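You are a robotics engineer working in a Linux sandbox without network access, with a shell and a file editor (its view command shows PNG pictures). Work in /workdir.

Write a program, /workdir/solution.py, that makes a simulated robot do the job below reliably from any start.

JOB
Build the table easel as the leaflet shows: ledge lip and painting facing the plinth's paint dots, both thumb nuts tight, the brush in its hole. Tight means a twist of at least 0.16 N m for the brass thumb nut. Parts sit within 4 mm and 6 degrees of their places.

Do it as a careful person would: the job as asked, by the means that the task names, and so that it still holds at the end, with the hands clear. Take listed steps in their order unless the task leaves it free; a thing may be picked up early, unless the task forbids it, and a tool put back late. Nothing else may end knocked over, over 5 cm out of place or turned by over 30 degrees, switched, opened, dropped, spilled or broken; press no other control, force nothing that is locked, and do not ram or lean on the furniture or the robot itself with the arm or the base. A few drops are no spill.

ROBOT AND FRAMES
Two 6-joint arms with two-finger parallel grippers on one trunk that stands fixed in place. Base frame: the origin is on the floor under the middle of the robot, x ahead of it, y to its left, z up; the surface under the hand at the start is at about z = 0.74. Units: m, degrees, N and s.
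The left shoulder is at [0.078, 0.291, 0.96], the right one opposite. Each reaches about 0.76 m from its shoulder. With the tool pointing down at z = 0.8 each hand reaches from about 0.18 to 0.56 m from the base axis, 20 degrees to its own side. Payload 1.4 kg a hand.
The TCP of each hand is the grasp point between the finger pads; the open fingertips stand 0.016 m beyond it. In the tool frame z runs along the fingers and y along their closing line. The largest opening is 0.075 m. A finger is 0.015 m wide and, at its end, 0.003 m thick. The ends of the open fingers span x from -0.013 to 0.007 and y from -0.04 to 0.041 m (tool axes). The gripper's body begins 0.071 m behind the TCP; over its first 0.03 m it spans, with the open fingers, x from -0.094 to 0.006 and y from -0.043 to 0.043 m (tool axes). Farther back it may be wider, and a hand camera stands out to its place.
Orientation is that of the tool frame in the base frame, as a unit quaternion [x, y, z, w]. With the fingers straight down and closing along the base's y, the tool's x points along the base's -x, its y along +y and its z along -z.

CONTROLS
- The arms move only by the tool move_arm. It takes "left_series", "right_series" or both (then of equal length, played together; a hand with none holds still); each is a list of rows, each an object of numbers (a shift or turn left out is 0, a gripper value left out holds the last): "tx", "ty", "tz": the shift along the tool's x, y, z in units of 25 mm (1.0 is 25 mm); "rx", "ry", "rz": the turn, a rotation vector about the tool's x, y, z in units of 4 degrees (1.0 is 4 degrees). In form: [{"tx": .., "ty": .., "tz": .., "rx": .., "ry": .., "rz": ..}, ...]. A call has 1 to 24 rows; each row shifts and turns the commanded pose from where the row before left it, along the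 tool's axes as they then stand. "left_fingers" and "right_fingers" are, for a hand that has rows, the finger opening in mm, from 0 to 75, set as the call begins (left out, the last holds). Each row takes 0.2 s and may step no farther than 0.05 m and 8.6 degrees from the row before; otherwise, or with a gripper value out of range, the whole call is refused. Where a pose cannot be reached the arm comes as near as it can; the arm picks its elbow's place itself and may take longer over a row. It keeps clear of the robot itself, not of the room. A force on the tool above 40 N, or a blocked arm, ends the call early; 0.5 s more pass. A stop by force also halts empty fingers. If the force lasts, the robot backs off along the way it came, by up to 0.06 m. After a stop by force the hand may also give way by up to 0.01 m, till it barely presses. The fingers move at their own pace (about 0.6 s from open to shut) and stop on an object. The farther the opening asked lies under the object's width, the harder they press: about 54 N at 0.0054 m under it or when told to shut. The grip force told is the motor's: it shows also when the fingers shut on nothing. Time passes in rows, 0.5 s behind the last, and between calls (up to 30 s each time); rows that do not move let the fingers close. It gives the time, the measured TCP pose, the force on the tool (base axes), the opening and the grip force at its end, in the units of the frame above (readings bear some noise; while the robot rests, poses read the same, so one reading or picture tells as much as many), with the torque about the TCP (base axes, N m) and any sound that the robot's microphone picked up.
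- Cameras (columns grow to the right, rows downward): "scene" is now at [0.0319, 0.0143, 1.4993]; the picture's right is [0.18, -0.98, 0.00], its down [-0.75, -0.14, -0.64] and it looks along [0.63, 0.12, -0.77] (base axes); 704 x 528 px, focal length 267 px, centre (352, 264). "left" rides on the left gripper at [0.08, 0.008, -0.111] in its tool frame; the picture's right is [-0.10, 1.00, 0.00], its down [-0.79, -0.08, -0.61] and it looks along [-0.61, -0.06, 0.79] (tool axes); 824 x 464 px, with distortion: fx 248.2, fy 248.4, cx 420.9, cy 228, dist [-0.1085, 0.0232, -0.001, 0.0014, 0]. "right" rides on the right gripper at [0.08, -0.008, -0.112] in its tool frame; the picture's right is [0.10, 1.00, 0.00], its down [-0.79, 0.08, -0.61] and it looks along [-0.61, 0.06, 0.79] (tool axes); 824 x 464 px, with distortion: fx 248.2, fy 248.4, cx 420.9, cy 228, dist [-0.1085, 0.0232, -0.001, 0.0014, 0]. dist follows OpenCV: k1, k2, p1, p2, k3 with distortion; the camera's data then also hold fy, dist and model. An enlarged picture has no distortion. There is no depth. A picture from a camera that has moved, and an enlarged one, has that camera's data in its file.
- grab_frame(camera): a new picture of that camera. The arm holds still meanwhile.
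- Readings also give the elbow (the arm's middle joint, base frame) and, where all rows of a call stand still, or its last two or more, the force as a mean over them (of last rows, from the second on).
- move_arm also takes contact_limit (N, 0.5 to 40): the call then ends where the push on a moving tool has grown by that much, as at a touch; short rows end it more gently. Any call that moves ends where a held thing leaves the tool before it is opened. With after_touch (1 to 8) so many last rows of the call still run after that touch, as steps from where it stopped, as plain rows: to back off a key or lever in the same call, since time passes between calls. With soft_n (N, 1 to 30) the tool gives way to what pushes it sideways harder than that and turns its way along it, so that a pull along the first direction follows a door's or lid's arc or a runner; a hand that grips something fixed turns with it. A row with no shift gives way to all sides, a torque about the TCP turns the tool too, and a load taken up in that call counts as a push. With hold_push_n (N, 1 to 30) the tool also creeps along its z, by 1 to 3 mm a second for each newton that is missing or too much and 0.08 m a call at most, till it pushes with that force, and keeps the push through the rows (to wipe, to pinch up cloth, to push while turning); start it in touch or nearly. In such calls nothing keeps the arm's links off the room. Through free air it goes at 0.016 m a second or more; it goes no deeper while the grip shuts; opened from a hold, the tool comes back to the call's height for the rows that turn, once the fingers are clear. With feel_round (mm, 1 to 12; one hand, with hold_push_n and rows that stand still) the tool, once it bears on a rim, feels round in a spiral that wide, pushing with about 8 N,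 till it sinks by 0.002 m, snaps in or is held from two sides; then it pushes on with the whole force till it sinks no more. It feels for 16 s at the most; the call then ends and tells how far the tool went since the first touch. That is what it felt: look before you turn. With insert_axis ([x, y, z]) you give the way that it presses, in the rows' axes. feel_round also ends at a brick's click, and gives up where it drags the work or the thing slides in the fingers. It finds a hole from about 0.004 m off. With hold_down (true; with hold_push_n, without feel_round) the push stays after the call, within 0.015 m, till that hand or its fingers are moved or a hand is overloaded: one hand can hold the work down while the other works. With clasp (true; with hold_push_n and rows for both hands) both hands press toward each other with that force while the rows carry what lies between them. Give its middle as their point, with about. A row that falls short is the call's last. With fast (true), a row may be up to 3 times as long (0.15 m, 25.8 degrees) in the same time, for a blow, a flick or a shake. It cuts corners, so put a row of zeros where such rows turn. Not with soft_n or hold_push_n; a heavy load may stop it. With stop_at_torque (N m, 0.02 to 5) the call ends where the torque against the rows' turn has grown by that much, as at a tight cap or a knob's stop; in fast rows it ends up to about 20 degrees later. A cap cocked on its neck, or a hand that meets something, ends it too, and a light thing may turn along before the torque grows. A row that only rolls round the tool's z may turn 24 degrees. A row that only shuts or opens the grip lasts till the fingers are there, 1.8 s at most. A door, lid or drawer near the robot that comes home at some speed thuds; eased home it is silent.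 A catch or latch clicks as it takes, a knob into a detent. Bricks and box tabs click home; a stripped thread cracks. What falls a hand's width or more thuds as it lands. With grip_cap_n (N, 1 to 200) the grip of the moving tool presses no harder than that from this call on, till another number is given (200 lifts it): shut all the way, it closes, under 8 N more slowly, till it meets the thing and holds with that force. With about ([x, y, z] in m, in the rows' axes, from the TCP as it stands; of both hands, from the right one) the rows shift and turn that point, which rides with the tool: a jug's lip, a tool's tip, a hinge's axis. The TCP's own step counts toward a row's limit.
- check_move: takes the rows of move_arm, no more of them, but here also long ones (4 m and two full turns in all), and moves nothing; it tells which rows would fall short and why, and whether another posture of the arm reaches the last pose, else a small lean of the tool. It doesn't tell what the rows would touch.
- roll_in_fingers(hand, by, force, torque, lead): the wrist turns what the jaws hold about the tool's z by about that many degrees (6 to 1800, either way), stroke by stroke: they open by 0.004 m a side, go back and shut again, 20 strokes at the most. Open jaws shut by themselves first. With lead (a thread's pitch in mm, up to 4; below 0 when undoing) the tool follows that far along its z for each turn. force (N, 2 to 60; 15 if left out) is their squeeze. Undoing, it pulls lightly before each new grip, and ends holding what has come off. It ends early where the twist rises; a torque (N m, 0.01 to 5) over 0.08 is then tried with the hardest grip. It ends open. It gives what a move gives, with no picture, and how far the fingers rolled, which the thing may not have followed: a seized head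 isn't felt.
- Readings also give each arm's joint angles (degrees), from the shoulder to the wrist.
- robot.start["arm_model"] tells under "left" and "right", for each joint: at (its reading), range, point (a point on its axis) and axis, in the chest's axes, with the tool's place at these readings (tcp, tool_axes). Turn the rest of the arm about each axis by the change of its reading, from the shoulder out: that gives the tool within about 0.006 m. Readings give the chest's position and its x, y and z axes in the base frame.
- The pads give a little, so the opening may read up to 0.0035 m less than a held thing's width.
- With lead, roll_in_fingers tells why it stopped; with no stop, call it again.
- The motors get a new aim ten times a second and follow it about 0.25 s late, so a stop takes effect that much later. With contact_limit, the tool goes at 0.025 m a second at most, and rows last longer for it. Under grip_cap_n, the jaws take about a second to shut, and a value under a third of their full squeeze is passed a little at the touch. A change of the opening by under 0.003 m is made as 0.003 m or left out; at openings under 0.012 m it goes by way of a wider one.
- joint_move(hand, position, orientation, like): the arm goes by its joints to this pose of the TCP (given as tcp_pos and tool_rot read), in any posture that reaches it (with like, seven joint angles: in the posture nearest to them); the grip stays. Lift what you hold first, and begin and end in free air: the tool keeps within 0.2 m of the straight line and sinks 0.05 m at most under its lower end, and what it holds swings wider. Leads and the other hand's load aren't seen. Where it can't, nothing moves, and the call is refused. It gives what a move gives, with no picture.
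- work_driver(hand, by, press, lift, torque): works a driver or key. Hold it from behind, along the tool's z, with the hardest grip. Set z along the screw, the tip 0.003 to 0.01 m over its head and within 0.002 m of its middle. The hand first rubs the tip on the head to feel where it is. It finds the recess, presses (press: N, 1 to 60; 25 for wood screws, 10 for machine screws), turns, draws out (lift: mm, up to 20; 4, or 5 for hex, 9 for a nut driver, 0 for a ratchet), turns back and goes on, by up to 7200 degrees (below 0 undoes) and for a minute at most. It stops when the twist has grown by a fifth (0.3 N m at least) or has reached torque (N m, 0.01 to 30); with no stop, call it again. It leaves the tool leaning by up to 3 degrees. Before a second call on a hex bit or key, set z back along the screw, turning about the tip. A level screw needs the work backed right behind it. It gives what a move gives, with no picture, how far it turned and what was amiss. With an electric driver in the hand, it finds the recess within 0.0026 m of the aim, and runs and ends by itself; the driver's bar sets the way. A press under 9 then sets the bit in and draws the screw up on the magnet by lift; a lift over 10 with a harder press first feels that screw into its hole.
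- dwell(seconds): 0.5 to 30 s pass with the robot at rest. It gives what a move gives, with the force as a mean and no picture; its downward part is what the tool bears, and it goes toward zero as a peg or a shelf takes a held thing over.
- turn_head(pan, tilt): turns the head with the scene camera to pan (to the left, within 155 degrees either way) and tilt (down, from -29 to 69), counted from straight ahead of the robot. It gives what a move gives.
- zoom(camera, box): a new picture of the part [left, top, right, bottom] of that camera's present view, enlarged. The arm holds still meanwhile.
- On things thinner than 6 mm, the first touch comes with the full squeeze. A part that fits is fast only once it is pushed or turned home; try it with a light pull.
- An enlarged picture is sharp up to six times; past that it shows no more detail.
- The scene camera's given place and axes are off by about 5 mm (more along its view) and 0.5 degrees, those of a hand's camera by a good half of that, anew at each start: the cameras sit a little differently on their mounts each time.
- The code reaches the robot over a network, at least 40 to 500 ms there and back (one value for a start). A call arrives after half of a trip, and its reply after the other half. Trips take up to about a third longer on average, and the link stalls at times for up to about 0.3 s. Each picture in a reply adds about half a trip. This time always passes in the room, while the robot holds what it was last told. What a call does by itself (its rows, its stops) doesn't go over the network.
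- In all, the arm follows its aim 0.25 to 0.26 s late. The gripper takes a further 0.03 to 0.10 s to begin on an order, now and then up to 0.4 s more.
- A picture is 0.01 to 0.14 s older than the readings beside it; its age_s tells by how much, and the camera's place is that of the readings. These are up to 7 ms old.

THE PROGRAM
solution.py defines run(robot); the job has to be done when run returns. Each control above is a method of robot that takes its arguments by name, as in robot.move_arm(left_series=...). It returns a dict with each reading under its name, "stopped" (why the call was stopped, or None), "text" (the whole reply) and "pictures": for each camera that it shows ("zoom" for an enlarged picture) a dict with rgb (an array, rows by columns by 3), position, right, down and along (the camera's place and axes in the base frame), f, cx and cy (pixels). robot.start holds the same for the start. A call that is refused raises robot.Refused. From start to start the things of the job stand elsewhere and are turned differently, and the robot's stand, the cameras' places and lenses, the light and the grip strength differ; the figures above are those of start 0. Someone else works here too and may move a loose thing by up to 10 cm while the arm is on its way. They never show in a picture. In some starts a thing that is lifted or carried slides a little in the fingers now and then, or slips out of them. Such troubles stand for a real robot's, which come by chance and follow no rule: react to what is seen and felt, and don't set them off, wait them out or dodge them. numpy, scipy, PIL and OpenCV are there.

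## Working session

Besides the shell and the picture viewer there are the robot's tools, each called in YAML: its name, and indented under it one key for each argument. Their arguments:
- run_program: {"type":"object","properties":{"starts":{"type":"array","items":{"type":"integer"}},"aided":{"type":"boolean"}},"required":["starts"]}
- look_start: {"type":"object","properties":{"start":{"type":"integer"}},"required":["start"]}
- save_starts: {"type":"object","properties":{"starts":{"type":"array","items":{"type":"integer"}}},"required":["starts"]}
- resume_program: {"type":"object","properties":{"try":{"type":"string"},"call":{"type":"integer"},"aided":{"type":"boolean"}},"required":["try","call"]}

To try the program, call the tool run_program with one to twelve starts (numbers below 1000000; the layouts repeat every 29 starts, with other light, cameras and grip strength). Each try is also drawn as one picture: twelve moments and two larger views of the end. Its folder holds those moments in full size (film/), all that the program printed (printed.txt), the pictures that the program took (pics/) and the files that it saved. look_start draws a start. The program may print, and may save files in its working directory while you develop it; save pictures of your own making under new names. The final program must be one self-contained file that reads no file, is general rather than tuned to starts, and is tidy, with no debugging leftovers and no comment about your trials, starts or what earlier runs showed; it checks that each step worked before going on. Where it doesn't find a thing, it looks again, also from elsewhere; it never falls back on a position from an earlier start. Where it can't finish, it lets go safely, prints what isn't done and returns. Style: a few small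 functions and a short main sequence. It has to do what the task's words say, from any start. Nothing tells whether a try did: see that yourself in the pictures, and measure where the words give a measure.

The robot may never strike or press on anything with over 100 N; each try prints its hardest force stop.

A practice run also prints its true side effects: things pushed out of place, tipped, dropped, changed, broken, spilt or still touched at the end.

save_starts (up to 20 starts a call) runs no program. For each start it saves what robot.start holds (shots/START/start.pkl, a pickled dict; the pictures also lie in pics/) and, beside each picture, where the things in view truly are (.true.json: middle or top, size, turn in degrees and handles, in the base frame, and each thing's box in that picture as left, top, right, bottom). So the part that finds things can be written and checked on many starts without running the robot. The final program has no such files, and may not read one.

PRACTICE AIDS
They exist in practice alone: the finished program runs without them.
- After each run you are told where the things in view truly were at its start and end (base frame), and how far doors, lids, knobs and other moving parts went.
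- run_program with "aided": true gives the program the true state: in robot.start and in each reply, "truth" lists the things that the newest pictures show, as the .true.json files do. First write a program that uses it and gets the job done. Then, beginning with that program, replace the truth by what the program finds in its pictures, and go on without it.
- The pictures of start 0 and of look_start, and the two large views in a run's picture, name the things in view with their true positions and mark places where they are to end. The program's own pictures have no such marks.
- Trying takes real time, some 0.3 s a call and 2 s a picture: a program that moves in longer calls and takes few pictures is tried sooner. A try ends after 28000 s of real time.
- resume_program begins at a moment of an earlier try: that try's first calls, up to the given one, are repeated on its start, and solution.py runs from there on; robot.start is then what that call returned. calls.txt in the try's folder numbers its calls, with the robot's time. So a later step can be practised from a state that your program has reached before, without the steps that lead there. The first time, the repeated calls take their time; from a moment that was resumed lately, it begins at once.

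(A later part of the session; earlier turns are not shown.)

```bash
cd /workdir; cat src/d_world.py src/e_arm.py
```

```text
# ---------------------------------------------------------------- what is where

class Belief:
    """The small errors of every pose and calibration, estimated together as in a Kalman filter."""

    def __init__(self):
        self.x, self.P = np.zeros(0), np.zeros((0, 0))

    def claim(self, count):
        self.x, self.P = np.pad(self.x, (0, count)), np.pad(self.P, (0, count))
        return np.arange(len(self.x) - count, len(self.x))

    def fade(self, slots, keep, covariance):
        self.x[slots] *= keep
        self.P[slots] *= keep
        self.P[:, slots] *= keep
        self.P[np.ix_(slots, slots)] += covariance

    def predict(self, camera, thing):
        """The thing's pose in the camera, and how it depends on the errors."""
        states = self.x + np.eye(len(self.x) + 1, len(self.x), -1) * 1e-3
        poses = inv(camera.pose(states)) @ thing.pose(states)
        return poses[0], untwist(inv(poses[0]) @ poses[1:]).T / 1e-3

    def update(self, camera, thing, seen, noise, fixed):
        """Takes in a sighting, unless it is too unlikely. The fixed errors stay as they are."""
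        start = self.x.copy()
        for _ in range(3):
            expected, H = self.predict(camera, thing)
            surprise = untwist(inv(expected) @ seen) + H @ (self.x - start)
            weight = inv(H @ self.P @ H.T + noise)
            gain = self.P @ H.T @ weight
            gain[fixed] = 0
            self.x = start + gain @ surprise
        if surprise @ weight @ surprise > 45:
            self.x = start
            return False
        rest = np.eye(len(start)) - gain @ H
        self.P = rest @ self.P @ rest.T + gain @ noise @ gain.T
        return True


belief = Belief()


def spread(sigma, axes=UP):
    """The covariance of a twist in the given axes, from its deviations along their parent's axes."""
    back = np.kron(np.eye(2), axes[:3, :3].T)
    return back * np.square(sigma) @ back.T


class Thing:
    """A part or a camera. It stands on the table or rides on a parent: an arm or the plinth."""

    def __init__(self, kind):
        self.kind, self.shape, self.slots = kind, SHAPES.get(kind), belief.claim(6)
        self.base, self.parent, self.seat, self.known = shift(450, 100, TABLE), None, None, False

    def own(self, state=None):
        return self.base @ twist((belief.x if state is None else state)[..., self.slots])

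    def pose(self, state=None):
        return self.parent.pose(state) @ self.own(state) if self.parent else self.own(state)

    def put(self, T, sigma, parent=None):
        self.parent, self.base, self.known = parent, inv(parent.pose()) @ T if parent else T, True
        belief.fade(self.slots, 0, spread(sigma, self.base))
        return self

    def lose(self):
        self.put(self.pose(), np.zeros(6))
        self.known, self.seat = False, None

    def loosen(self, sigma):
        belief.fade(self.slots, 1, spread(sigma, self.base))


def sight_test(view, camera, shape, bodies):
    """A test of whether points of the shape are in the picture and clear of the bodies (shapes with poses)."""
    camera = camera.pose()

    def in_sight(T, points, own=True):
        clear = view.holds(view.pixels(apply(T, points))) & (apply(T, points)[:, 2] > 10)
        for other, place, grow in [(shape, camera @ T, -0.3)] * own + bodies:
            there = inv(place) @ camera
            clear[clear] = ~other.hides(there[:3, 3], apply(there @ T, points[clear]), grow)
        return clear
    return in_sight


def guesses(view, shape, rest, centre, reach, bodies):
    """Likely poses, with scores, of a shape that lies as in rest but anywhere within reach of centre."""
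    to_camera, radius = inv(view.camera.pose()), norm(shape.high - shape.low) / 2
    spots, colours = apply(rest, shape.spots[:, 0]), shape.spot_colours
    upward = np.flatnonzero(shape.spots[:, 1] @ rest[2, :3] > -0.5)
    main, key = np.bincount(colours[upward]).argmax(), colours[upward].min()
    keys = upward[colours[upward] == key]
    keys = keys[spots[keys, 2] > np.sort(spots[keys, 2])[-6:][0] - 1]
    grid = np.stack(np.meshgrid(*[np.arange(-reach, reach, 2.0) + c for c in centre[:2]], spots[keys, 2].mean()), -1)
    grid = grid.reshape(-1, 3)
    grid = grid[view.sample(view.pixels(apply(to_camera, grid)), key + 2) > 0.3]
    around = view.pixels(apply(to_camera, grid[:, None] + level(circle(0, 0, 12 if key != main else 7, 8), 0)))
    edgy = np.hypot(view.sample(around, 0, 1), view.sample(around, 1, 1)).max(1) > 0.4
    grid = rng.permutation(grid[edgy & (view.sample(around, main + 2).mean(1) > 0.25)])[:3000]
    grid = grid[sight_test(view, view.camera, shape, bodies)(to_camera, grid, False)]
    if not len(grid):
        return []
    count = min(len(grid) * int(radius / 2), 20000)
    poses = (shift(*np.resize(grid, (count, 3)).T[:2]) @ turn('z', rng.uniform(0, 360, count))
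             @ shift(*-spots[rng.choice(keys, count)].T[:2]) @ rest)
    edges = shape.edges[(shape.edges[:, 2:4] @ rest[2, :3]).max(1) > -0.5]
    edges = some(edges[showing(edges, to_camera @ some(poses, 6)).any(0)], 48)
    chosen = np.concatenate([some(upward[colours[upward] == c], 12) for c in set(colours[upward])])
    coarse = np.log2(view.focal[0] / np.median(apply(to_camera, grid)[:, 2]) * min(radius / 6, 6))
    for stage, step in enumerate((9, 4.5, 2, 0)):
        blur = int(np.clip(coarse - 0.6 * stage + 0.5, 0, 5))
        scores = view.colour_score(shape.spots[chosen], colours[chosen], to_camera @ poses, max(blur - 2, 0))
        poses, scores = (a[np.argsort(-scores)[:1500]] for a in (poses, scores))
        scores = 0.5 * scores + view.edge_score(edges, to_camera @ poses, blur) - taken(view, shape, poses, bodies)
        order = np.argsort(-scores)
        cells = np.c_[poses[order, :2, 3] / max(8, radius / 4), poses[order, :2, :2].reshape(-1, 4) * 2].round()
        best = order[np.sort(np.unique(cells, axis=0, return_index=True)[1])[:20 - 5 * stage]]
        if not step:
            return list(zip(scores[best], poses[best]))
        poses = np.repeat(poses[best], 60, 0)
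        jitter = rng.normal(0, step, (len(poses), 4)) * [1, 1, 0.5, min(60 / radius, 2)] * rng.random((len(poses), 1))
        poses[:, :3, :3] = (turn('z', jitter[:, 3]) @ poses)[:, :3, :3]
        poses[:, :3, 3] += jitter[:, :3]


def taken(view, shape, poses, bodies):
    """Whether what the picture shows at each pose belongs to a part that is known already."""
    eye, filled = view.camera.pose()[:3, 3], np.zeros(len(poses), bool)
    for other, T, _ in bodies:
        near = norm(poses[:, :3, 3] - T[:3, 3], axis=1) < norm(other.high) + 40
        if other in PART_SHAPES and near.any():
            points = apply(poses[near], 0.7 * some(shape.edges, 9)[:, 0]).reshape(-1, 3)
            points += 30 * (points - eye) / norm(points - eye, axis=1, keepdims=True)
            covered = other.hides(apply(inv(T), eye[None])[0], apply(inv(T), points), 1)
            filled[near] |= covered.reshape(-1, 9).mean(1) > 0.7
    return filled


def sighting(view, thing, T, covariance, bodies):
    """Fits the thing near T, a pose in the camera. Gives a score from 0 to 1, the pose and its noise."""
    shape, in_sight = thing.shape, sight_test(view, view.camera, thing.shape, bodies)
    seen, noise, score = fit(view, shape, T, covariance, in_sight)
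    shown = in_sight(seen, shape.spots[:, 0]) & facing(shape.spots[:, 0], shape.spots[:, 1], seen)
    if shown.sum() > 3:
        score = 0.75 * score + 0.25 * view.colour_score(shape.spots[shown], shape.spot_colours[shown], seen)
    size = norm(shape.high - shape.low)
    ray = np.r_[inv(seen)[:3, 3], 0, 0, 0] * (0.002 + 0.1 / size)
    return score, seen, noise + np.outer(ray, ray) + spread([0.1] * 3 + [0.03 + 12 / size] * 3)


def search(thing, views, centre, reach, bodies, enough=0.55):
    """Looks for the thing within reach of centre, and puts it where it matches best. Gives the score."""
    def match(T, view, rest):
        camera = view.camera.pose()
        score, seen, noise = sighting(view, thing, inv(camera) @ T, spread([4, 4, 4, tip, tip, 3], T), bodies)
        edges = shape.edges[showing(shape.edges, seen)]
        shown = sight_test(view, view.camera, shape, bodies)(seen, edges[:, 0], False).mean()
        whole = view.holds(view.pixels(apply(seen, edges[:, 0]))).all()
        score *= min(1, 0.6 + 0.6 * shown) * (0.8 + 0.2 * whole) * ~taken(view, shape, camera @ seen[None], bodies)[0]
        return score, camera @ seen, view, rest, noise

    shape, (drop, tip) = thing.shape, WOBBLE.get(thing.kind, (5, 5))
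    rests = [shift(z=TABLE + height) @ way for way, height in RESTS[thing.kind]]
    found = [(*guess, view, rest) for view in views for rest in rests
             for guess in guesses(view, shape, rest, centre, reach, bodies)]
    matches = [match(*guess[1:]) for guess in sorted(found, key=lambda guess: -guess[0])[:6]]
    if not matches:
        return 0
    _, T, view, rest, _ = max(matches, key=lambda m: m[0])
    matches += [match(T @ twin, view, rest) for twin in TWINS.get(thing.kind, [])]
    score, T, view, rest, noise = max(matches, key=lambda m: m[0])
    if score > enough:
        thing.put(shift(*T[:2, 3]) @ turn('z', yaw(T @ inv(rest))) @ rest, [30, 30, drop, tip, tip, 10 * (thing.kind not in ROUND)])
        belief.update(view.camera, thing, inv(view.camera.pose()) @ T, noise, view.camera.slots)
    return score


RESTS = {'plinth': [(UP, 26)], 'canvas': [(UP, 58)], 'brush': [(UP, 75.5), (turn('x', 90), 8)], 'ledge': [(UP, 24)], 'clamp bar': [(UP, 24)],
         'rail': [(UP, 21)], 'upright': [(turn('x', 90), 24)], 'spacer': [(UP, 16)], 'nut': [(UP, 10)]}
WOBBLE = {'plinth': (0.01, 0.01), 'canvas': (1, 1), 'brush': (1, 1), 'spacer': (4, 10), 'nut': (4, 12), 'upright': (2, 0.7)}
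TWINS = {'upright': [shift(z=-22) @ turn('y', 180), UP], 'ledge': [turn('z', 180), shift(-21) @ turn('z', 180)]}
ROUND = ('nut', 'brush')
PART_SHAPES = [SHAPES[kind] for kind in RESTS if kind != 'plinth']


# ---------------------------------------------------------------- arms

LIMITS = np.array([[-148, -88, 2, -88, 2, -118], [173, 118, 175, 88, 178, 118]], float)
UPPER_ARM, FOREARM, WRIST, HAND = 264.0, np.array([-60.0, 0, 245]), 74.0, np.array([44, 0, 166.4])
STIFFNESS = np.array([80, 80, 80, 10, 10, 10]) * 1000 * np.radians(1) ** 2
LAG = np.array([0.35, 0.65, 0.6, 0.6, 0.3, 0.35])  # how far friction holds a moving joint behind its aim


def frames(side, q):
    """Upper arm, forearm, wrist and tool at joint angles q, seen from the shoulder."""
    upper = turn('z', side * q[..., 0]) @ shift(20) @ turn('y', q[..., 1])
    fore = upper @ shift(z=UPPER_ARM) @ turn('y', q[..., 2])
    wrist = fore @ shift(*FOREARM) @ turn('y', q[..., 3])
    hand = wrist @ shift(z=WRIST) @ turn('x', side * (q[..., 4] - 90)) @ turn('z', side * q[..., 5])
    return [upper, fore, wrist, hand @ shift(*HAND)]


def joint_angles(side, T):
    """The joint angles for tool poses T, seen from the shoulder. Out of reach, the elbow's angle is too small."""
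    x, y, z = np.moveaxis(T[..., :3, 3] - T[..., :3, :3] @ HAND, -1, 0)
    azimuth, fore, bend = np.arctan2(y, x), norm(FOREARM), np.arctan2(-FOREARM[0], FOREARM[2])
    M = turn('z', -np.degrees(azimuth)) @ T
    pitch = np.arctan2(M[..., 0, 2], M[..., 2, 2]) % (2 * np.pi)
    r, z = np.hypot(x, y) - 20 - WRIST * np.sin(pitch), z - WRIST * np.cos(pitch)
    stretch = (r * r + z * z - UPPER_ARM ** 2 - fore ** 2) / (2 * UPPER_ARM * fore)
    elbow = np.arccos(np.clip(stretch, -1, 1))
    shoulder = np.arctan2(r, z) - np.arctan2(fore * np.sin(elbow), UPPER_ARM + fore * np.cos(elbow))
    swing, roll = -np.arcsin(np.clip(M[..., 1, 2], -1, 1)), np.arctan2(M[..., 1, 0], M[..., 1, 1])
    return np.degrees(np.stack([side * azimuth, shoulder, elbow + bend, pitch - shoulder - elbow - bend,
                                side * swing + np.pi / 2, side * roll], -1))


def margin(q):
    """How many degrees the joints keep from their ends, and the arm from being stretched out or folded up."""
    elbow = np.minimum(q[..., 2] - 28, 158 - q[..., 2] - 0.45 * q[..., 3])
    return np.minimum(np.minimum(q - LIMITS[0], LIMITS[1] - q).min(-1), elbow)


def weight_on_joints(q):
    upper, fore, hand = np.moveaxis(np.sin(np.radians(np.cumsum(q[..., 1:4], -1) - [0, 14, 0])), -1, 0)
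    wrist = hand * (0.08 + 0.065 * np.sin(np.radians(q[..., 4])))
    return np.stack([0 * wrist, wrist + 0.45 * fore + 0.87 * upper, wrist + 0.45 * fore, wrist, 0 * wrist, 0 * wrist], -1)


def camera_pose(picture):
    axes = np.transpose([picture['right'], picture['down'], picture['along']])
    return pose(np.multiply(picture['position'], 1000), Rotation.from_matrix(axes))


class Arm:
    """An arm whose true pose differs from its readings by errors that the belief learns."""

    def __init__(self, robot, name):
        self.robot, self.name, self.side = robot, name, 1 if name == 'right' else -1
        self.shoulder, self.slots = shift(60, -300 * self.side, 960), belief.claim(21)
        self.reply, self.held, self.opening, self.droop = robot.start, None, 75, np.zeros(6)
        self.aim = self.reading()
        self.q = joint_angles(self.side, self.aim)
        self.mount = inv(self.shoulder @ self.aim) @ camera_pose(robot.start['pictures'][name])
        self.camera = Thing(name)
        self.forget()

    def forget(self):
        sigma = np.r_[[4] * 3, [0.6] * 3, [3] * 6, [2] * 3, [0.12] * 6]  # shoulder, joints, sag, passing errors
        belief.fade(self.slots, 0, np.diag(sigma ** 2))
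        self.camera.put(self.pose() @ self.mount, [3, 3, 3, 0.4, 0.4, 0.4], self)

    def reading(self):
        place, quaternion = self.reply[self.name + '_tcp_pos'], self.reply[self.name + '_tool_rot']
        return inv(self.shoulder) @ pose(np.multiply(place, 1000), Rotation.from_quat(quaternion))

    def width(self):
        return self.reply[self.name + '_width'] * 1000

    def torque(self):
        """The twist about the vertical with which the tool is held back when it turns clockwise."""
        return self.reply[self.name + '_moment'][2]

    def _errors(self, q, state):
        e = (belief.x if state is None else state)[..., self.slots]
        sag = weight_on_joints(q) * e[..., [12, 12, 13, 14, 14, 14]]
        return self.shoulder @ twist(e[..., :6]), e[..., 6:12] + e[..., 15:] + sag

    def links(self, q, state=None):
        shoulder, offsets = self._errors(q, state)
        return [shoulder @ T for T in frames(self.side, q + offsets)]

    def pose(self, state=None):
        return self.links(self.q, state)[-1]

    def solve(self, T):
        """The joint readings at which the tool truly stands at T, and their margin."""
        q = true = joint_angles(self.side, inv(self._errors(self.q, None)[0]) @ T)
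        for _ in range(3):
            q = true - self._errors(q, None)[1]
        return q, np.minimum(margin(q), true[..., 2] - 28)

    def bodies(self, q, opening=None):
        """The arm's shapes with their poses at joint readings q, without what it holds."""
        opening = self.opening if opening is None else opening
        return list(zip(LINKS + [hand_shape(round(opening))], self.links(q)))

    def note(self, q):
        keep = np.exp(-norm(q - self.q) / 40)
        belief.fade(self.slots[15:], keep, np.eye(6) * 0.12 ** 2 * (1 - keep ** 2))
        self.q = q

    def call(self, aim, rows, **options):
        self.reply = self.robot.move_arm(**{self.name + '_series': rows}, **options)
        self.note(np.array(self.reply[self.name + '_joint angles'])[[0, 1, 3, 4, 5, 6]])
        stop = self.reply['stopped'] or next((key for key in self.reply if 'out of reach' in key), None)
        self.aim = self.reading() if stop else aim
        if stop and 'torque grew' not in stop:
            raise Trouble(f'the {self.name} arm {stop}')

    def send(self, path, **options):
        """Aims the joints at each entry of path in turn."""
        aims = [self.aim]
        for aim in frames(self.side, np.array(path) + self.droop)[-1]:
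            move = untwist(inv(aims[-1]) @ aim)
            aims.extend(between(aims[-1], aim, int(max(norm(move[:3]) / 48, norm(move[3:]) / 8.3)) + 1))
        for part in np.array_split(aims[1:], (len(aims) + 22) // 24):
            steps = untwist(inv(np.concatenate([self.aim[None], part[:-1]])) @ part) / ([25] * 3 + [4] * 3)
            rows = [dict(zip(('tx', 'ty', 'tz', 'rx', 'ry', 'rz'), step)) for step in steps.tolist()]
            self.call(part[-1], rows, **options)
            if self.reply['stopped']:
                break

    def trace(self, path, force=(0, 0, 0), tip=UP, **options):
        """Goes through the joint angles, aiming ahead by the friction and by the force that the tip is to exert."""
        tips = (frames(self.side, path[:, None] + np.eye(7, 6, -1) * 0.01)[-1] @ tip)[..., :3, 3]
        give = ((tips[:, 1:] - tips[:, :1]) / 0.01 * np.reshape(force, (-1, 1, 3))).sum(-1) / STIFFNESS
        aims = path + give + LAG * np.tanh(np.diff(np.vstack([self.q, path]), axis=0) / 0.08)
        self.send(np.vstack([aims, aims[-1]]), **options)

    def follow(self, corners, step=36, **options):
        """Goes by straight lines in the joints, at most step mm a row, easing in and out."""
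        corners = np.vstack([self.q, corners])
        fine = np.vstack([np.linspace(a, b, 200 // len(corners) + 2) for a, b in zip(corners, corners[1:])])
        tools = frames(self.side, fine)[-1]
        moves = untwist(inv(tools[:-1]) @ tools[1:])
        way = np.r_[0, np.cumsum(np.maximum(norm(moves[:, :3], axis=1) / step, norm(moves[:, 3:], axis=1) / 7))]
        pace = np.r_[0.5, np.ones(int(way[-1])), 0.5]
        marks = np.cumsum(pace) / pace.sum() * way[-1]
        self.trace(np.transpose([np.interp(marks, way, joint) for joint in fine.T]), **options)

    def joints(self, poses):
        q, room = self.solve(poses)
        if room.min() < -2:
            raise Trouble(f'out of reach of the {self.name} arm')
        return q

    def line(self, T, step=15, **options):
        """Goes straight to T."""
        self.follow(self.joints(between(self.pose(), T, 8)), step, **options)

    def settle(self, T, within=0.9, weights=(1, 1, 0.3), tip=UP):
        """Comes down on T afresh till friction leaves the tip, a pose in the tool, close to its place."""
        for _ in range(4):
            if norm(((self.pose() - T) @ tip)[:3, 3] * weights) < within:
                break
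            path = self.joints(shift(z=np.array([5.0, 10, 8, 5, 2, 0])) @ T)
            self.trace(path)
            self.droop = np.clip(self.droop + 0.4 * (path[-1] - self.q), -0.8, 0.8)

    def relax(self):
        """Stops pushing on whatever the tool touches."""
        self.trace(self.q[None])

    def fingers(self, opening, force=200.0):
        self.call(self.aim, [{}], grip_cap_n=force, **{self.name + '_fingers': float(opening)})
        self.opening = max(opening, self.width())

    def grips(self, width):
        return abs(self.width() - width) < 4
```

```bash
cd /workdir; cat src/f_plan.py src/g_bench.py
```

```text
# ---------------------------------------------------------------- planning

def clearance(moving, fixed, enough=20.0):
    """For each of a row of placings, how far the moving bodies keep from the fixed ones."""
    def inside(shape, poses, other):
        middle, radius = (shape.low + shape.high) / 2, norm(shape.high - shape.low) / 2
        near = np.flatnonzero((gaps > -3) & (other.distance(apply(poses, middle[None])[:, 0]) < radius + enough))
        for rows in np.array_split(near, len(near) // 200 + 1):
            points = apply(poses[rows], shape.points)
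            close = ((points > other.low - enough) & (points < other.high + enough)).all(-1)
            np.minimum.at(gaps, rows[np.nonzero(close)[0]], other.distance(points[close]))

    gaps = np.full(len(moving[0][1]), enough)
    for other, T in fixed:
        for shape, poses in moving[::-1]:
            if shape is not LINKS[0] or other is SHAPES['room']:
                inside(shape, inv(T) @ poses, other)
                if other.spacing < 20:
                    inside(other, inv(poses) @ T, shape)
    return gaps


def route(arm, goal, fixed):
    """Corners, in joint angles, of a way to goal on which the arm and what it holds keep clear."""
    def gaps(q):
        bodies = arm.bodies(q)
        if arm.held:
            bodies.append((arm.held.shape, bodies[-1][1] @ inv(arm.pose()) @ arm.held.pose()))
        return clearance(bodies, fixed, 30.0)

    def lack(corners):
        q = np.vstack([np.linspace(a, b, int(abs(b - a).max() / 2.5) + 2) for a, b in zip(corners, corners[1:])])
        from_ends = [np.abs(q - end).max(1) for end in (arm.q, goal)]
        wanted = np.minimum(25, np.minimum(*[gap - 1 + 0.6 * far for gap, far in zip(at_ends, from_ends)]))
        return np.maximum(wanted - gaps(q), 0).max()

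    at_ends, ways = gaps(np.array([arm.q, goal])), [np.array([arm.q, goal])]
    for size in np.linspace(5, 60, 90):
        lifts = size * (rng.normal([0, -0.5, -0.2, 0.3, 0, 0], [0.3, 0.4, 0.5, 0.5, 0.3, 0.3], (2, 6)))
        drawn = rng.uniform(0, 0.4, (2, 1)) * (goal - arm.q) * [[1], [-1]]
        vias = np.clip([arm.q, goal] + lifts + drawn, LIMITS[0] + [8, 45, 35, 5, 12, 5], LIMITS[1] - 10)
        ways.append(np.vstack([arm.q, vias, goal]))
    ways.sort(key=lambda way: np.abs(np.diff(way, axis=0)).max(1).sum())
    lacks = []
    for way in ways:
        lacks.append(lack(way))
        if lacks[-1] == 0:
            break
    if min(lacks) > 14:
        raise NoWay(f'no free way for the {arm.name} arm')
    return ways[np.argmin(lacks)][1:]


class Grasps:
    """The ways to hold a part: tool poses in its frame, with a cost each. Fingers that are set askew turn the part."""

    def __init__(self, kind, width, points, headings, tilts, skews=(0,), shies=(8,)):
        self.width, self.opening = width, min(75, width + 20)
        rows = list(itertools.product(enumerate(points), headings, tilts, shies))
        held = np.array([shift(*p) @ pointing(heading, tilt)[0] @ shift(z=-shy) for (_, p), heading, tilt, shy in rows])
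        cost = np.array([0.3 * rank + abs(tilt) / 90 + (shy - shies[0]) / 3 for (rank, _), _, tilt, shy in rows])
        fits = clearance([(hand_shape(self.opening), held)], [(SHAPES[kind], UP)]) > 4
        self.held, self.skew = np.tile(held[fits], (len(skews), 1, 1)), np.repeat(skews, fits.sum())
        self.taken, self.cost = self.held.copy(), np.tile(cost[fits], len(skews)) + abs(self.skew) / 6
        self.taken[:, :3, :3] = (turn('z', self.skew) @ self.held)[:, :3, :3]
        lying = RESTS[kind][-1][0]
        lowest = apply(lying @ self.held, hand_shape(width).corners)[..., 2].min(1)
        self.undercut = np.maximum(0, apply(lying, SHAPES[kind].corners)[:, 2].min() - lowest)


ALL_ROUND, SQUARE, ALONG = range(0, 360, 15), range(0, 360, 90), (-90, 90)
OFFSETS = (0, 15, -15, 30, -30)
GRASPS = {
    'upright': Grasps('upright', 16, [(0, 0, z) for z in (20, 35, 0, -20)], SQUARE, range(40, 101, 5), shies=(4, 11)),
    'spacer': Grasps('spacer', 30, [(0, 0, 1), (0, 0, 5)], SQUARE, range(-40, 61, 5), (0, 15, -15, 30, -30)),
    'ledge': Grasps('ledge', 54, [(-10.6, y, 2) for y in OFFSETS], ALONG, range(-40, 51, 5)),
    'clamp bar': Grasps('clamp bar', 32, [(0, y, 1) for y in OFFSETS], ALONG, range(-40, 51, 5), shies=(8, 11)),
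    'rail': Grasps('rail', 24, [(0, y, 1) for y in OFFSETS], ALONG, range(-40, 51, 5), shies=(8, 12.5)),
    'canvas': Grasps('canvas', 12, [(0, y, 30) for y in (0, 20, -20, 40, -40)], ALONG, range(-40, 91, 10),
                     (0, 8, -8, 16, -16, 24, -24)),
    'nut': Grasps('nut', 28, [(0, 0, 2.5)], ALL_ROUND, range(-30, 56, 5), shies=(10, 13)),
    'brush': Grasps('brush', 12, [(0, 0, 10), (0, 0, -10)], ALL_ROUND, range(20, 91, 10), shies=(4, 11.5)),
}


def backed_off(T, distance=45.0):
    """Tool poses drawn back and up."""
    way = [0, 0, 1] - T[..., :3, 2]
    return shift(*np.moveaxis(distance * way / norm(way, axis=-1, keepdims=True), -1, 0)) @ T


def strain(arm, stages, opening, fixed, wanted=True, spare=0):
    """The cost of standing at a series of stages, each a row of tool poses: infinite where the arm cannot."""
    solved = [arm.solve(T) for T in stages]
    room = np.min([room for _, room in solved], 0)
    cost = np.where((room > 2 + spare) & wanted, np.maximum(0, 12 - room) ** 2 / 60, np.inf)
    for q, _ in solved:
        left = np.isfinite(cost)
        if left.any():
            gaps = clearance(arm.bodies(q[left], opening), fixed, 8.0)
            cost[left] += np.where(gaps > 0.5 + spare, np.maximum(0, 5 - gaps) ** 2 / 15, np.inf)
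    return cost


def pick_costs(arm, kind, T, fixed):
    """For each grasp, the cost of taking up or setting down a part that lies at T."""
    grasps = GRASPS[kind]
    tools = T @ grasps.taken
    stages = [tools, backed_off(tools), backed_off(tools, 20), shift(z=35) @ tools]
    return grasps.cost + strain(arm, stages, grasps.opening, fixed)


def place_costs(arm, kind, seat, held, fixed, spare=0):
    """For each tool pose in the part, the best way to lower it to its seat: cost, turn and height of letting go."""
    fitting = FITTINGS[kind]
    tools, back = np.unique(products(fitting.turns, held).round(3) + 0, axis=0, return_inverse=True)
    cost, lowest, going = np.zeros(len(tools)), np.full(len(tools), np.inf), np.ones(len(tools), bool)
    for height in np.linspace(fitting.depth + 15, 0, int(fitting.depth / 12) + 3):
        here = strain(arm, [shift(z=height) @ seat @ tools], GRASPS[kind].width + 10, fixed, going, spare)
        going &= np.isfinite(here)
        cost[going], lowest[going] = np.maximum(cost, here)[going], height
    cost = np.where(lowest <= fitting.slide, cost + lowest / 25 + 3 * (lowest > 78), np.inf)
    back = back.reshape(len(fitting.turns), -1)
    best = cost[back].argmin(0)
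    chosen = back[best, np.arange(len(held))]
    return cost[chosen], fitting.turns[best], lowest[chosen]


class Fitting:
    """How a part goes in, at places and a height on the plinth. Above its seat it comes clear of everything at
    depth, and meets a rim at each of the mouths. It may be left to slide the last part of the way."""

    def __init__(self, places, height, depth, mouths, slide, symmetry):
        self.seats, self.depth, self.mouths, self.slide = [shift(*p, height) for p in places], depth, mouths, slide
        self.turns = turn('z', np.arange(symmetry) * 360 / symmetry)


POSTS, MIDDLE = [(POST_X, POST_Y), (POST_X, -POST_Y)], [(POST_X, 0)]
FITTINGS = {'upright': Fitting(POSTS, 83, 20, [20], 0, 4), 'spacer': Fitting(POSTS, 12, 186, [164], 110, 4),
            'ledge': Fitting(MIDDLE, 32, 162, [140], 100, 1), 'canvas': Fitting(MIDDLE, 82, 12, [8], 0, 1),
            'clamp bar': Fitting(MIDDLE, 135, 58, [37, 5], 0, 2), 'rail': Fitting(MIDDLE, 165, 26, [26], 0, 2),
            'nut': Fitting(POSTS, 185, 9, [9], 0, 24), 'brush': Fitting([BRUSH_HOLE], 47.5, 20, [20], 0, 24)}


# ---------------------------------------------------------------- looking

PARTS = ['canvas', 'brush', 'clamp bar', 'ledge', 'rail', 'upright', 'upright', 'spacer', 'spacer', 'nut', 'nut']
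PARK = {'left': shift(280, 480, 1120) @ pointing(35, 65)[0], 'right': shift(300, -360, 1120) @ pointing(-10, 65)[0]}
NUDGED = np.array([1.0, 1.0, 0, 0, 0, 0.4])
WHOLE_TABLE = (480, 50)


def flat(T, height):
    return shift(T[0, 3], T[1, 3], height) @ turn('z', yaw(T))


class Bench:
    """The robot, the things before it, and the ways of looking at them."""

    def __init__(self, robot):
        self.robot, self.arms = robot, [Arm(robot, 'left'), Arm(robot, 'right')]
        self.lenses = {name: Lens(picture) for name, picture in robot.start['pictures'].items()}
        self.head = Thing('scene').put(camera_pose(robot.start['pictures']['scene']), [5, 5, 8, 0.5, 0.5, 0.5])
        self.plinth, self.room, self.parts = Thing('plinth'), Thing('room'), [Thing(kind) for kind in PARTS]
        self.things = [self.plinth, Thing('deck').put(UP, np.zeros(6))] + self.parts

    def other(self, arm):
        return self.arms[arm is self.arms[0]]

    def bodies(self, *but):
        """The shapes and poses of all that is known, but for the given things and arms."""
        things = [(t.shape, t.pose()) for t in self.things if t.known and t not in but]
        return things + [body for arm in self.arms if arm not in but for body in arm.bodies(arm.q)]

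    def screens(self, thing):
        """What may hide the thing from a camera, each with a margin."""
        return [(shape, T, 12 if shape in LINKS else 1 if shape in SHAPES.values() else 2.5)
                for shape, T in self.bodies(thing) if shape is not SHAPES['room']]

    def look(self, camera, *things, points=None):
        """A new picture, enlarged to show the things or the points."""
        if things:
            points = np.vstack([apply(thing.pose(), thing.shape.points) for thing in things])
        if points is None:
            picture = self.robot.grab_frame(camera=camera.kind)['pictures'][camera.kind]
        else:
            box = self.lenses[camera.kind].box(apply(inv(camera.pose()), points))
            picture = self.robot.zoom(camera=camera.kind, box=box)['pictures']['zoom']
        arm = camera.parent
        if arm:
            arm.note(joint_angles(arm.side, inv(arm.shoulder) @ camera_pose(picture) @ inv(arm.mount)))
        return View(picture, camera)

    def observe(self, thing, view, enough=0.5, tries=2):
        """Corrects the belief by where the thing shows in the view. Only the plinth calibrates the robot."""
        robot = np.concatenate([self.head.slots] + [np.r_[arm.slots[:15], arm.camera.slots] for arm in self.arms])
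        expected, H = belief.predict(view.camera, thing)
        doubt, screens, best = H @ belief.P @ H.T + spread([0.3] * 6), self.screens(thing), (0,)
        for _ in range(tries):
            best = max(best, sighting(view, thing, expected, doubt, screens), key=lambda seen: seen[0])
            if best[0] > enough + 0.25:
                break
        return best[0] > enough and belief.update(view.camera, thing, *best[1:], [] if thing is self.plinth else robot)

    def see(self, thing, camera):
        return self.observe(thing, self.look(camera, thing))

    def go(self, arm, q):
        arm.follow(route(arm, q, self.bodies(arm, arm.held)), 24 if arm.held else 36)

    def park(self, *arms):
        for arm in arms:
            q = arm.solve(PARK[arm.name])[0]
            if abs(q - arm.q).max() > 8:
                self.go(arm, q)

    def tiles(self):
        return [self.look(self.head, points=box((170, 790), (y - 240, y + 240), [TABLE + 20]))
                for y in (-340, -80, 180, 460)]

    def find(self, things, views):
        for thing in things:
            search(thing, views, WHOLE_TABLE, 620, self.screens(thing), 0.6)

    def lookouts(self, last):
        """Ever more pictures, each with the middle and reach of what it shows: near the last place first."""
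        for arm in self.arms:
            if norm(arm.pose()[:3, 3] - last) < 130 and not arm.held:
                yield [self.look(arm.camera)], last, 130
        self.park(*self.arms)
        yield [self.look(self.head, points=box((-150, 150), (-150, 150), [0]) + [*last[:2], TABLE + 20])], last, 170
        yield self.tiles(), WHOLE_TABLE, 620
        regions = box((360, 600), self.plinth.pose()[1, 3] + np.array([-440, -220, 0, 220, 440]), [TABLE + 18])
        for middle in sorted(regions, key=lambda middle: norm(middle - last)):
            arm = self.arms[int(middle[1] < 0)]
            self.park(self.other(arm))
            if not arm.held and self.watch(arm, middle + box(*[np.linspace(-110, 110, 5)] * 2, [0]), steep=0.95):
                yield [self.look(arm.camera)], middle, 200

    def locate(self, thing):
        """Looks for a thing that is not where it was thought to be."""
        for views, middle, reach in self.lookouts(thing.pose()[:3, 3]):
            if search(thing, views, middle, reach, self.screens(thing), 0.64) > 0.64:
                return thing
        raise Trouble(f'the {thing.kind} was not found')

    def mind_plinth(self):
        """Checks where the plinth stands, since it is loose on the table."""
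        self.plinth.loosen(NUDGED)
        if not self.see(self.plinth, self.head):
            self.park(*self.arms)
            self.plinth.loosen(6 * NUDGED)
            if not self.see(self.plinth, self.head):
                self.locate(self.plinth)

    def survey(self):
        """Finds the plinth, the parts and what else stands on the table."""
        self.park(*self.arms)
        views = self.tiles()
        self.find([self.plinth], views)
        if not self.plinth.known:
            self.locate(self.plinth)
        self.plinth.put(flat(self.plinth.pose(), TABLE + 26), [20, 20, 0, 0, 0, 3])
        self.see(self.plinth, self.head)
        self.things.append(self.room.put(flat(self.plinth.pose(), TABLE), np.zeros(6)))
        self.find(self.parts[:7], views)
        whole, (canvas, brush) = self.look(self.head), self.parts[:2]
        for kind, anchor, sigma in (('bar board', canvas, (4, 4, 2)), ('upright board', brush, (4, 4, 5)),
                                    ('leaflet', self.plinth, (25, 40, 8))):
            if anchor.known:
                T = flat(anchor.pose(), TABLE) @ shift(295 * (kind == 'leaflet'))
                T[:3, :3] = (anchor if anchor is canvas else self.plinth).pose()[:3, :3]
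                self.things.append(Thing(kind).put(flat(T, TABLE), [*sigma[:2], 0, 0, 0, sigma[2]]))
                self.observe(self.things[-1], whole, 0.45, 4)
        self.find(self.parts[7:], views)

    def viewpoints(self, arm, points, bodies):
        """Joint angles from which the hand's camera faces the points, its place there, and the share of them it sees."""
        azimuth, slope, far, roll, up, aside = rng.uniform([0, 105, 170, 0, 14, -25], [360, 170, 420, 360, 28, 25], (5000, 6)).T
        cameras = (shift(*points.mean(0)) @ turn('z', azimuth) @ turn('y', slope) @ shift(z=-far)
                   @ turn('z', roll) @ turn('x', -up) @ turn('y', aside))
        q, room = arm.solve(cameras @ inv(arm.mount))
        usable = np.flatnonzero(room > 8)[:300]
        usable = usable[clearance(arm.bodies(q[usable]), bodies, 50.0) > 45]
        q, cameras, lens = q[usable], cameras[usable], self.lenses[arm.name]
        pixels = lens.pixels(apply(inv(cameras), points))
        seen = lens.holds(pixels, 10) & (pixels[..., 1] < 0.42 * lens.size[1])
        for shape, T in bodies:
            for i, point in enumerate(apply(inv(T), points)):
                seen[:, i] &= ~shape.hides(point, apply(inv(T), cameras[:, :3, 3]), 8 * (shape in LINKS))
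        return q, cameras[:, :3, 3], seen.mean(1)

    def watch(self, arm, points, across=None, coming=(), steep=0.6):
        """Brings the free hand to where it sees the points, if possible across the line of sight of another eye.
        It keeps away from bodies that are still coming."""
        q, eyes, share = self.viewpoints(arm, points, self.bodies(arm) + list(coming))
        rays = eyes - points.mean(0)
        far = norm(rays, axis=1)
        costs = -3 * share + far / 500 + abs(q - arm.q).max(1) / 300 + abs(rays[:, 2] / far - steep)
        if across is not None:
            other = across - points.mean(0)
            costs += 1.5 * (rays @ other / far / norm(other)) ** 2
        for joints in q[np.argsort(costs)[:4]]:
            with contextlib.suppress(NoWay):
                self.go(arm, joints)
                return True
        return False

    def calibrate(self, arm):
        """Learns the arm's errors from pictures of the plinth, taken in postures far apart from each other."""
        self.mind_plinth()
        arm.forget()
        arm.fingers(75)
        q, _, share = self.viewpoints(arm, apply(self.plinth.pose(), level(square(0, 0, 50, 85), 3)), self.bodies(arm))
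        q = q[share >= min(np.median(share), 0.75)]
        chosen = list(q[np.argsort(abs(q[:, 5]))[:1]])
        while len(chosen) < min(8, len(q)):
            chosen.append(q[norm((q[:, None] - chosen) * [1, 1, 1, 1, 1, 0.4], axis=-1).min(1).argmax()])
        good = 0
        for joints in sorted(chosen, key=lambda joints: joints[5]):
            with contextlib.suppress(NoWay):
                self.go(arm, joints)
                good += self.observe(self.plinth, self.look(arm.camera), 0.6, 10)
        self.park(arm)
        if good < 4 or not self.see(self.plinth, self.head):
            raise Trouble(f'the {arm.name} hand could not be calibrated')
```

```bash
cd /workdir; cat src/h_skills.py src/i_fit.py
```

```text
# ---------------------------------------------------------------- taking up and setting down

IN_HAND = np.array([1.5, 0.4, 1.5, 0.8, 1.5, 0.8])  # how a part may lie when it is gripped, in the tool's axes
SLID = np.array([5, 0.3, 5, 0.6, 7, 0.6])  # and how it may slide in the fingers later
WORK_X = 365.0  # the plinth is drawn this near, to bring the whole easel within reach
TABLE_FRONT = -235.0  # from where the plinth first stood


def room_for(shape, way, margin):
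    low, high = np.sort(apply(way, shape.corners), 0)[[0, -1]] + [[-margin], [margin]]
    return Shape(12).solid(box((low[0], high[0]), (low[1], high[1]), (3, 60)))


class Handler(Bench):
    def choose(self, thing, seat=None, T=None):
        """The cost, arm and grasp that are best for taking the thing from where it lies, or from T, to a seat."""
        plans, fixed = [], self.bodies(thing, *self.arms)
        for arm in self.arms:
            costs = pick_costs(arm, thing.kind, thing.pose() if T is None else T, fixed)
            usable = np.flatnonzero(np.isfinite(costs))
            if seat is None:
                costs += GRASPS[thing.kind].undercut
            elif len(usable):
                held = GRASPS[thing.kind].held[usable]
                costs[usable] += place_costs(arm, thing.kind, self.plinth.pose() @ seat, held, fixed)[0]
            plans.append((costs.min(), arm, costs.argmin()))
        return min(plans, key=lambda plan: plan[0])

    def pick(self, thing, seat=None):
        """Takes the thing up, if possible in a way that suits the seat. Gives the arm that holds it."""
        cost, arm, grasp = self.choose(thing, seat)
        if np.isinf(cost):
            cost, arm, grasp = self.choose(thing)
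        if np.isinf(cost):
            self.make_room(thing)
            return self.pick(thing, seat)
        grasps = GRASPS[thing.kind]
        self.park(self.other(arm))
        arm.fingers(grasps.opening)
        self.go(arm, arm.joints(backed_off(thing.pose() @ grasps.taken[grasp])))
        thing.loosen(2 * NUDGED)
        for distance in (20, 0):
            if not self.see(thing, arm.camera):
                thing.lose()
                self.locate(thing)
                raise Trouble(f'the {thing.kind} was not where it had been')
            tool = backed_off(thing.pose() @ grasps.taken[grasp], distance)
            arm.line(tool, 8)
        arm.settle(tool, 2, [1, 1, 1])
        arm.fingers(0, 10.0 if grasps.skew[grasp] else 200.0)
        if not -4 < arm.width() - grasps.width < 4 + abs(grasps.skew[grasp]) / 2:
            arm.fingers(grasps.opening)
            thing.loosen(10 * NUDGED)
            raise Trouble(f'the {thing.kind} was not gripped')
        lying = inv(arm.pose()) @ thing.pose() @ grasps.taken[grasp]
        arm.held = thing.put(arm.pose() @ shift(lying[0, 3], 0, lying[2, 3]) @ inv(grasps.held[grasp]), IN_HAND, arm)
        arm.line(shift(z=35) @ arm.pose(), 6)
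        if grasps.skew[grasp]:
            arm.fingers(0)
        self.check_grip(arm)
        return arm

    def make_room(self, thing):
        """Moves away the loose part that keeps the hands from the thing."""
        for other in self.parts:
            if other.known and other.seat is None and 0 < norm((other.pose() - thing.pose())[:3, 3]) < 200:
                other.known = False
                helps = np.isfinite(self.choose(thing)[0])
                other.known = True
                if helps and np.isfinite(self.choose(other)[0]):
                    return self.set_down(self.pick(other), keep_free=[(room_for(thing.shape, UP, 70), thing.pose())])
        thing.lose()
        raise Trouble(f'the {thing.kind} is out of reach')

    def holds(self, arm):
        return arm.held is not None and arm.grips(GRASPS[arm.held.kind].width)

    def check_grip(self, arm):
        """Looks at how the part lies in the fingers, and feels whether it is still there."""
        if not self.holds(arm):
            raise Trouble(f'the {arm.held.kind} slipped out of the fingers')
        view = self.look(arm.camera, arm.held)
        for size in (0.2, 1, 2):
            arm.held.loosen(size * SLID)
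            if self.observe(arm.held, view):
                break

    def release(self, arm):
        thing = arm.held
        arm.relax()
        arm.fingers(GRASPS[thing.kind].width + 14)
        arm.held = None
        return thing.put(thing.pose(), [2, 2, 2, 1, 1, 3])

    def withdraw(self, arm):
        """Draws the empty hand back by the freest way."""
        T = arm.pose()
        ways = np.array([backed_off(T, 50), T @ shift(z=-50), shift(z=50) @ T])
        stages = [T @ twist(part * untwist(inv(T) @ ways)) for part in (0.4, 0.7, 1)]
        solved = [arm.solve(stage) for stage in stages]
        merit = sum(clearance(arm.bodies(q), self.bodies(arm), 6.0) + np.minimum(room, 0) * 3 for q, room in solved)
        q, room = arm.solve(between(T, ways[merit.argmax()], 8))
        if room[0] > -2:
            arm.follow(q[np.cumprod(room > -2, dtype=bool)], 8)

    def free_spots(self, thing, fixed):
        """Poses in which the thing would lie on the table or on a board, with room around it."""
        way = RESTS[thing.kind][-1][0]
        low, high = np.sort(apply(way, thing.shape.corners), 0)[[0, -1]]
        x, y, angle = rng.uniform([200, -450, 0], [600, 650, 360], (1500, 3)).T
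        spots = shift(x, y, TABLE + rng.choice([0, 8], len(x))) @ turn('z', angle)
        below = apply(spots, box((low[0] - 8, high[0] + 8), (low[1] - 8, high[1] + 8), [-3]))
        borne = np.any([(shape.distance(apply(inv(T), below)) < 0).all(1) for shape, T in fixed], 0)
        spots = spots[borne & (below[..., 0].min(1) > self.room.pose()[0, 3] + TABLE_FRONT + 15)]
        return spots[clearance([(room_for(thing.shape, way, 18), spots)], fixed, 2.0) > 0] @ shift(z=-low[2]) @ way

    def set_down(self, arm, seat=None, keep_free=()):
        """Lays the held part on a free spot, if possible one from which it can be taken to its seat."""
        thing, fixed = arm.held, self.bodies(arm.held, *self.arms)
        spots = self.free_spots(thing, fixed + list(keep_free))
        tools = spots @ inv(thing.own())
        gaps = np.maximum(0, 1.5 + apply(spots, thing.shape.corners)[..., 2].min(1)
                          - apply(tools, hand_shape(GRASPS[thing.kind].width).corners)[..., 2].min(1))
        tools = shift(z=gaps) @ tools
        costs = strain(arm, [tools, backed_off(tools), shift(z=35) @ tools], GRASPS[thing.kind].width + 14, fixed)
        costs += norm(spots[:, :2, 3] - [WORK_X, self.plinth.pose()[1, 3]], axis=1) / 100
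        ranked = np.argsort(costs)[:min(25, np.isfinite(costs).sum())]
        if not len(ranked):
            raise Trouble(f'there is no room to set the {thing.kind} down')
        best = next((i for i in ranked if seat is None or np.isfinite(self.choose(thing, seat, spots[i])[0])), ranked[0])
        spot = spots[best]
        self.park(self.other(arm))
        self.go(arm, arm.joints(shift(z=35) @ tools[best]))
        self.check_grip(arm)
        arm.line(shift(z=gaps[best] - 4) @ spot @ inv(thing.own()), 4)
        self.release(arm).put(shift(*thing.pose()[:2, 3] - spot[:2, 3]) @ spot, [2, 2, 2, 1, 1, 3])
        self.withdraw(arm)

    def recover(self):
        """Frees the hands after a step that did not work."""
        for arm in self.arms:
            if self.holds(arm):
                self.set_down(arm)
            elif arm.held:
                self.release(arm).lose()
            elif arm.opening < 35 and arm.reply[arm.name + '_grip_force'] > 3:
                arm.fingers(arm.opening + 14)
            if clearance(arm.bodies(arm.q[None]), self.bodies(arm))[0] < 12:
                self.withdraw(arm)


# ---------------------------------------------------------------- fitting a part

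WAGGLE = np.array([0.3, 0.3, 0, 0.2, 0.2, 0.2])  # how a fitted part may move in its play


class Fitter(Handler):
    def targets(self, kind, seat):
        """The fitted things that a part goes into or over."""
        below = {'upright': 'plinth', 'brush': 'plinth', 'canvas': 'ledge'}.get(kind, 'upright')
        return [t for t in self.things if t.kind == below
                and (t is self.plinth or t.seat is not None and abs(t.seat[1, 3] - seat[1, 3]) < 100)]

    def goal(self, kind, seat):
        """The seat in the base frame, moved to where the things that take the part are seen to stand."""
        ends = [(t, end) for t in self.targets(kind, seat) if t.parent
                for end in ([[0, POST_Y, 8], [0, -POST_Y, 8]] if t.kind == 'ledge' else [[0, 0, 92]])]
        if ends:
            meant, found = np.array([apply(np.array([t.seat, t.own()]), np.array([end]))[:, 0] for t, end in ends]).swapaxes(0, 1)
            span = found[0] - found[-1]
            seat = shift(*(found - meant).mean(0)[:2]) @ seat @ turn('z', -np.degrees(np.arctan(span[0] / (span[1] or 1))))
        return self.plinth.pose() @ seat

    def off(self, thing, seat):
        """How far the thing's foot lies off where it would be on its seat."""
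        return ((thing.pose() - self.goal(thing.kind, seat)) @ shift(z=thing.shape.low[2]))[:3, 3]

    def inspect(self, thing, seat):
        """Looks at the thing and at what takes it, with every camera that has it in view. Counts the sightings."""
        foot = apply(thing.pose(), thing.shape.points[thing.shape.points[:, 2] < thing.shape.low[2] + 50])
        around, views = np.vstack([foot + [0, 0, -25], foot + [30, 30, 0], foot - [30, 30, 0]]), []
        for camera in [arm.camera for arm in sorted(self.arms, key=lambda arm: arm.held is None)] + [self.head]:
            lens, T = self.lenses[camera.kind], inv(camera.pose()) @ thing.pose()
            if sight_test(lens, camera, thing.shape, self.screens(thing))(T, thing.shape.points).mean() > 0.15:
                whole = [apply(thing.pose(), thing.shape.points)] * (thing.parent is camera.parent)
                views.append(self.look(camera, points=np.vstack([around] + whole)))
        for target in self.targets(thing.kind, seat):
            target.loosen(0.3 * NUDGED if target is self.plinth else WAGGLE)
            for view in views:
                self.observe(target, view)
        if thing.seat is not None:
            return sum([self.observe(thing, view) for view in views])
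        for size in (0.06, 1):
            thing.loosen(size * SLID)
            sightings = sum([self.observe(thing, view) for view in views])
            if sightings >= min(len(views), 2):
                break
        return sightings

    def aim(self, arm, seat, height):
        """Brings the held part to rest at a height above its seat."""
        thing = arm.held
        tool = shift(z=height) @ self.goal(thing.kind, seat) @ inv(thing.own())
        if norm((tool - arm.pose())[:3, 3]) > 5:
            arm.line(tool, 8)
        arm.settle(tool, tip=thing.own() @ shift(z=thing.shape.low[2]))

    def carry(self, arm, seat, lowest):
        """Brings the held part over its seat, and the other hand's camera beside it."""
        thing, fitting = arm.held, FITTINGS[arm.held.kind]
        above, low = (shift(z=z) @ self.goal(thing.kind, seat) @ inv(thing.own()) for z in (fitting.depth + 15, lowest))
        self.go(arm, arm.joints(above))
        self.check_grip(arm)
        foot = apply(thing.pose(), some(thing.shape.points[thing.shape.points[:, 2] < thing.shape.low[2] + 3], 8))
        self.watch(self.other(arm), np.vstack([foot - [0, 0, 5], foot - [0, 0, 12]]), arm.camera.pose()[:3, 3],
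                   arm.bodies(arm.joints(low)) * (fitting.depth > 40))

    def press(self, arm, seat, height, force=0, sway=0):
        """Lowers the held part toward a height above its seat, pushing and circling. Gives the height it is at."""
        thing, now = arm.held, self.off(arm.held, seat)[2]
        part = np.linspace(0, 1, 13 if sway else int(abs(now - height) / 3) + 3)[1:]
        x, y = sway * abs(np.sin(np.pi * part)) ** 0.5 * [np.cos(4 * np.pi * part), np.sin(4 * np.pi * part)]
        poses = shift(x, y, now + part * (height - now)) @ self.goal(thing.kind, seat)
        arm.trace(arm.joints(poses @ inv(thing.own())), (0, 0, -force), thing.own() @ shift(z=thing.shape.low[2]))
        return self.off(thing, seat)[2]

    def enter(self, arm, seat, mouth):
        """Gets the held part past a rim."""
        thing, inside = arm.held, max(mouth - 5, 2.5)
        for attempt in range(6):
            for _ in range(3):
                self.aim(arm, seat, mouth + 4)
                self.inspect(thing, seat)
                if norm(self.off(thing, seat)[:2]) < 1:
                    break
            if self.press(arm, seat, mouth - 8) > inside:
                self.press(arm, seat, mouth - 8, 1, 2.5 + attempt / 2)
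            self.inspect(thing, seat)
            if self.off(thing, seat)[2] < inside:
                return
        raise Trouble(f'the {thing.kind} does not go in')

    def lower(self, arm, seat, height):
        """Slides the held part down to a height above its seat, shaking it where it binds."""
        now, stalls = self.off(arm.held, seat)[2], 0
        while now > height + 2 + stalls:
            aim = max(now - (8 if stalls else 15), height - 2)
            before, now = now, self.press(arm, seat, aim, 2 * stalls, 2 * (stalls > 0))
            stalls = stalls + 1 if now > before - 4 else 0
            if stalls > 3:
                raise Trouble(f'the {arm.held.kind} binds')

    def confirm(self, arm, thing):
        """Makes sure that the thing is on its seat."""
        for again in range(3):
            if again:
                self.park(self.other(arm))
                self.watch(arm, apply(thing.pose(), some(thing.shape.points, 16)))
                thing.loosen([1, 1, 1, 1, 1, 1])
            if self.inspect(thing, thing.seat):
                return
        thing.lose()
        raise Trouble(f'the {thing.kind} is not on its seat')

    def insert(self, arm, seat):
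        """Puts the held part on its seat; where the grasp does not allow that, sets it down for a new one."""
        thing, fitting = arm.held, FITTINGS[arm.held.kind]
        cost, turned, lowest = (values[0] for values in place_costs(
            arm, thing.kind, self.plinth.pose() @ seat, inv(thing.own())[None], self.bodies(thing, *self.arms), -2))
        if np.isinf(cost):
            return self.set_down(arm, seat)
        seat = seat @ turned
        self.carry(arm, seat, lowest)
        self.inspect(thing, seat)
        try:
            for mouth in fitting.mouths:
                if mouth < fitting.mouths[0]:
                    self.lower(arm, seat, mouth + 4)
                self.enter(arm, seat, mouth)
            self.lower(arm, seat, lowest)
        except Trouble:
            if self.holds(arm):
                arm.line(shift(z=fitting.depth + 12 - self.off(thing, seat)[2]) @ arm.pose(), 5)
                raise
        self.release(arm).put(self.goal(thing.kind, seat), [0.5, 0.5, 1, 0.7, 0.7, 1], self.plinth).seat = seat
        self.withdraw(arm)
        self.confirm(arm, thing)
```

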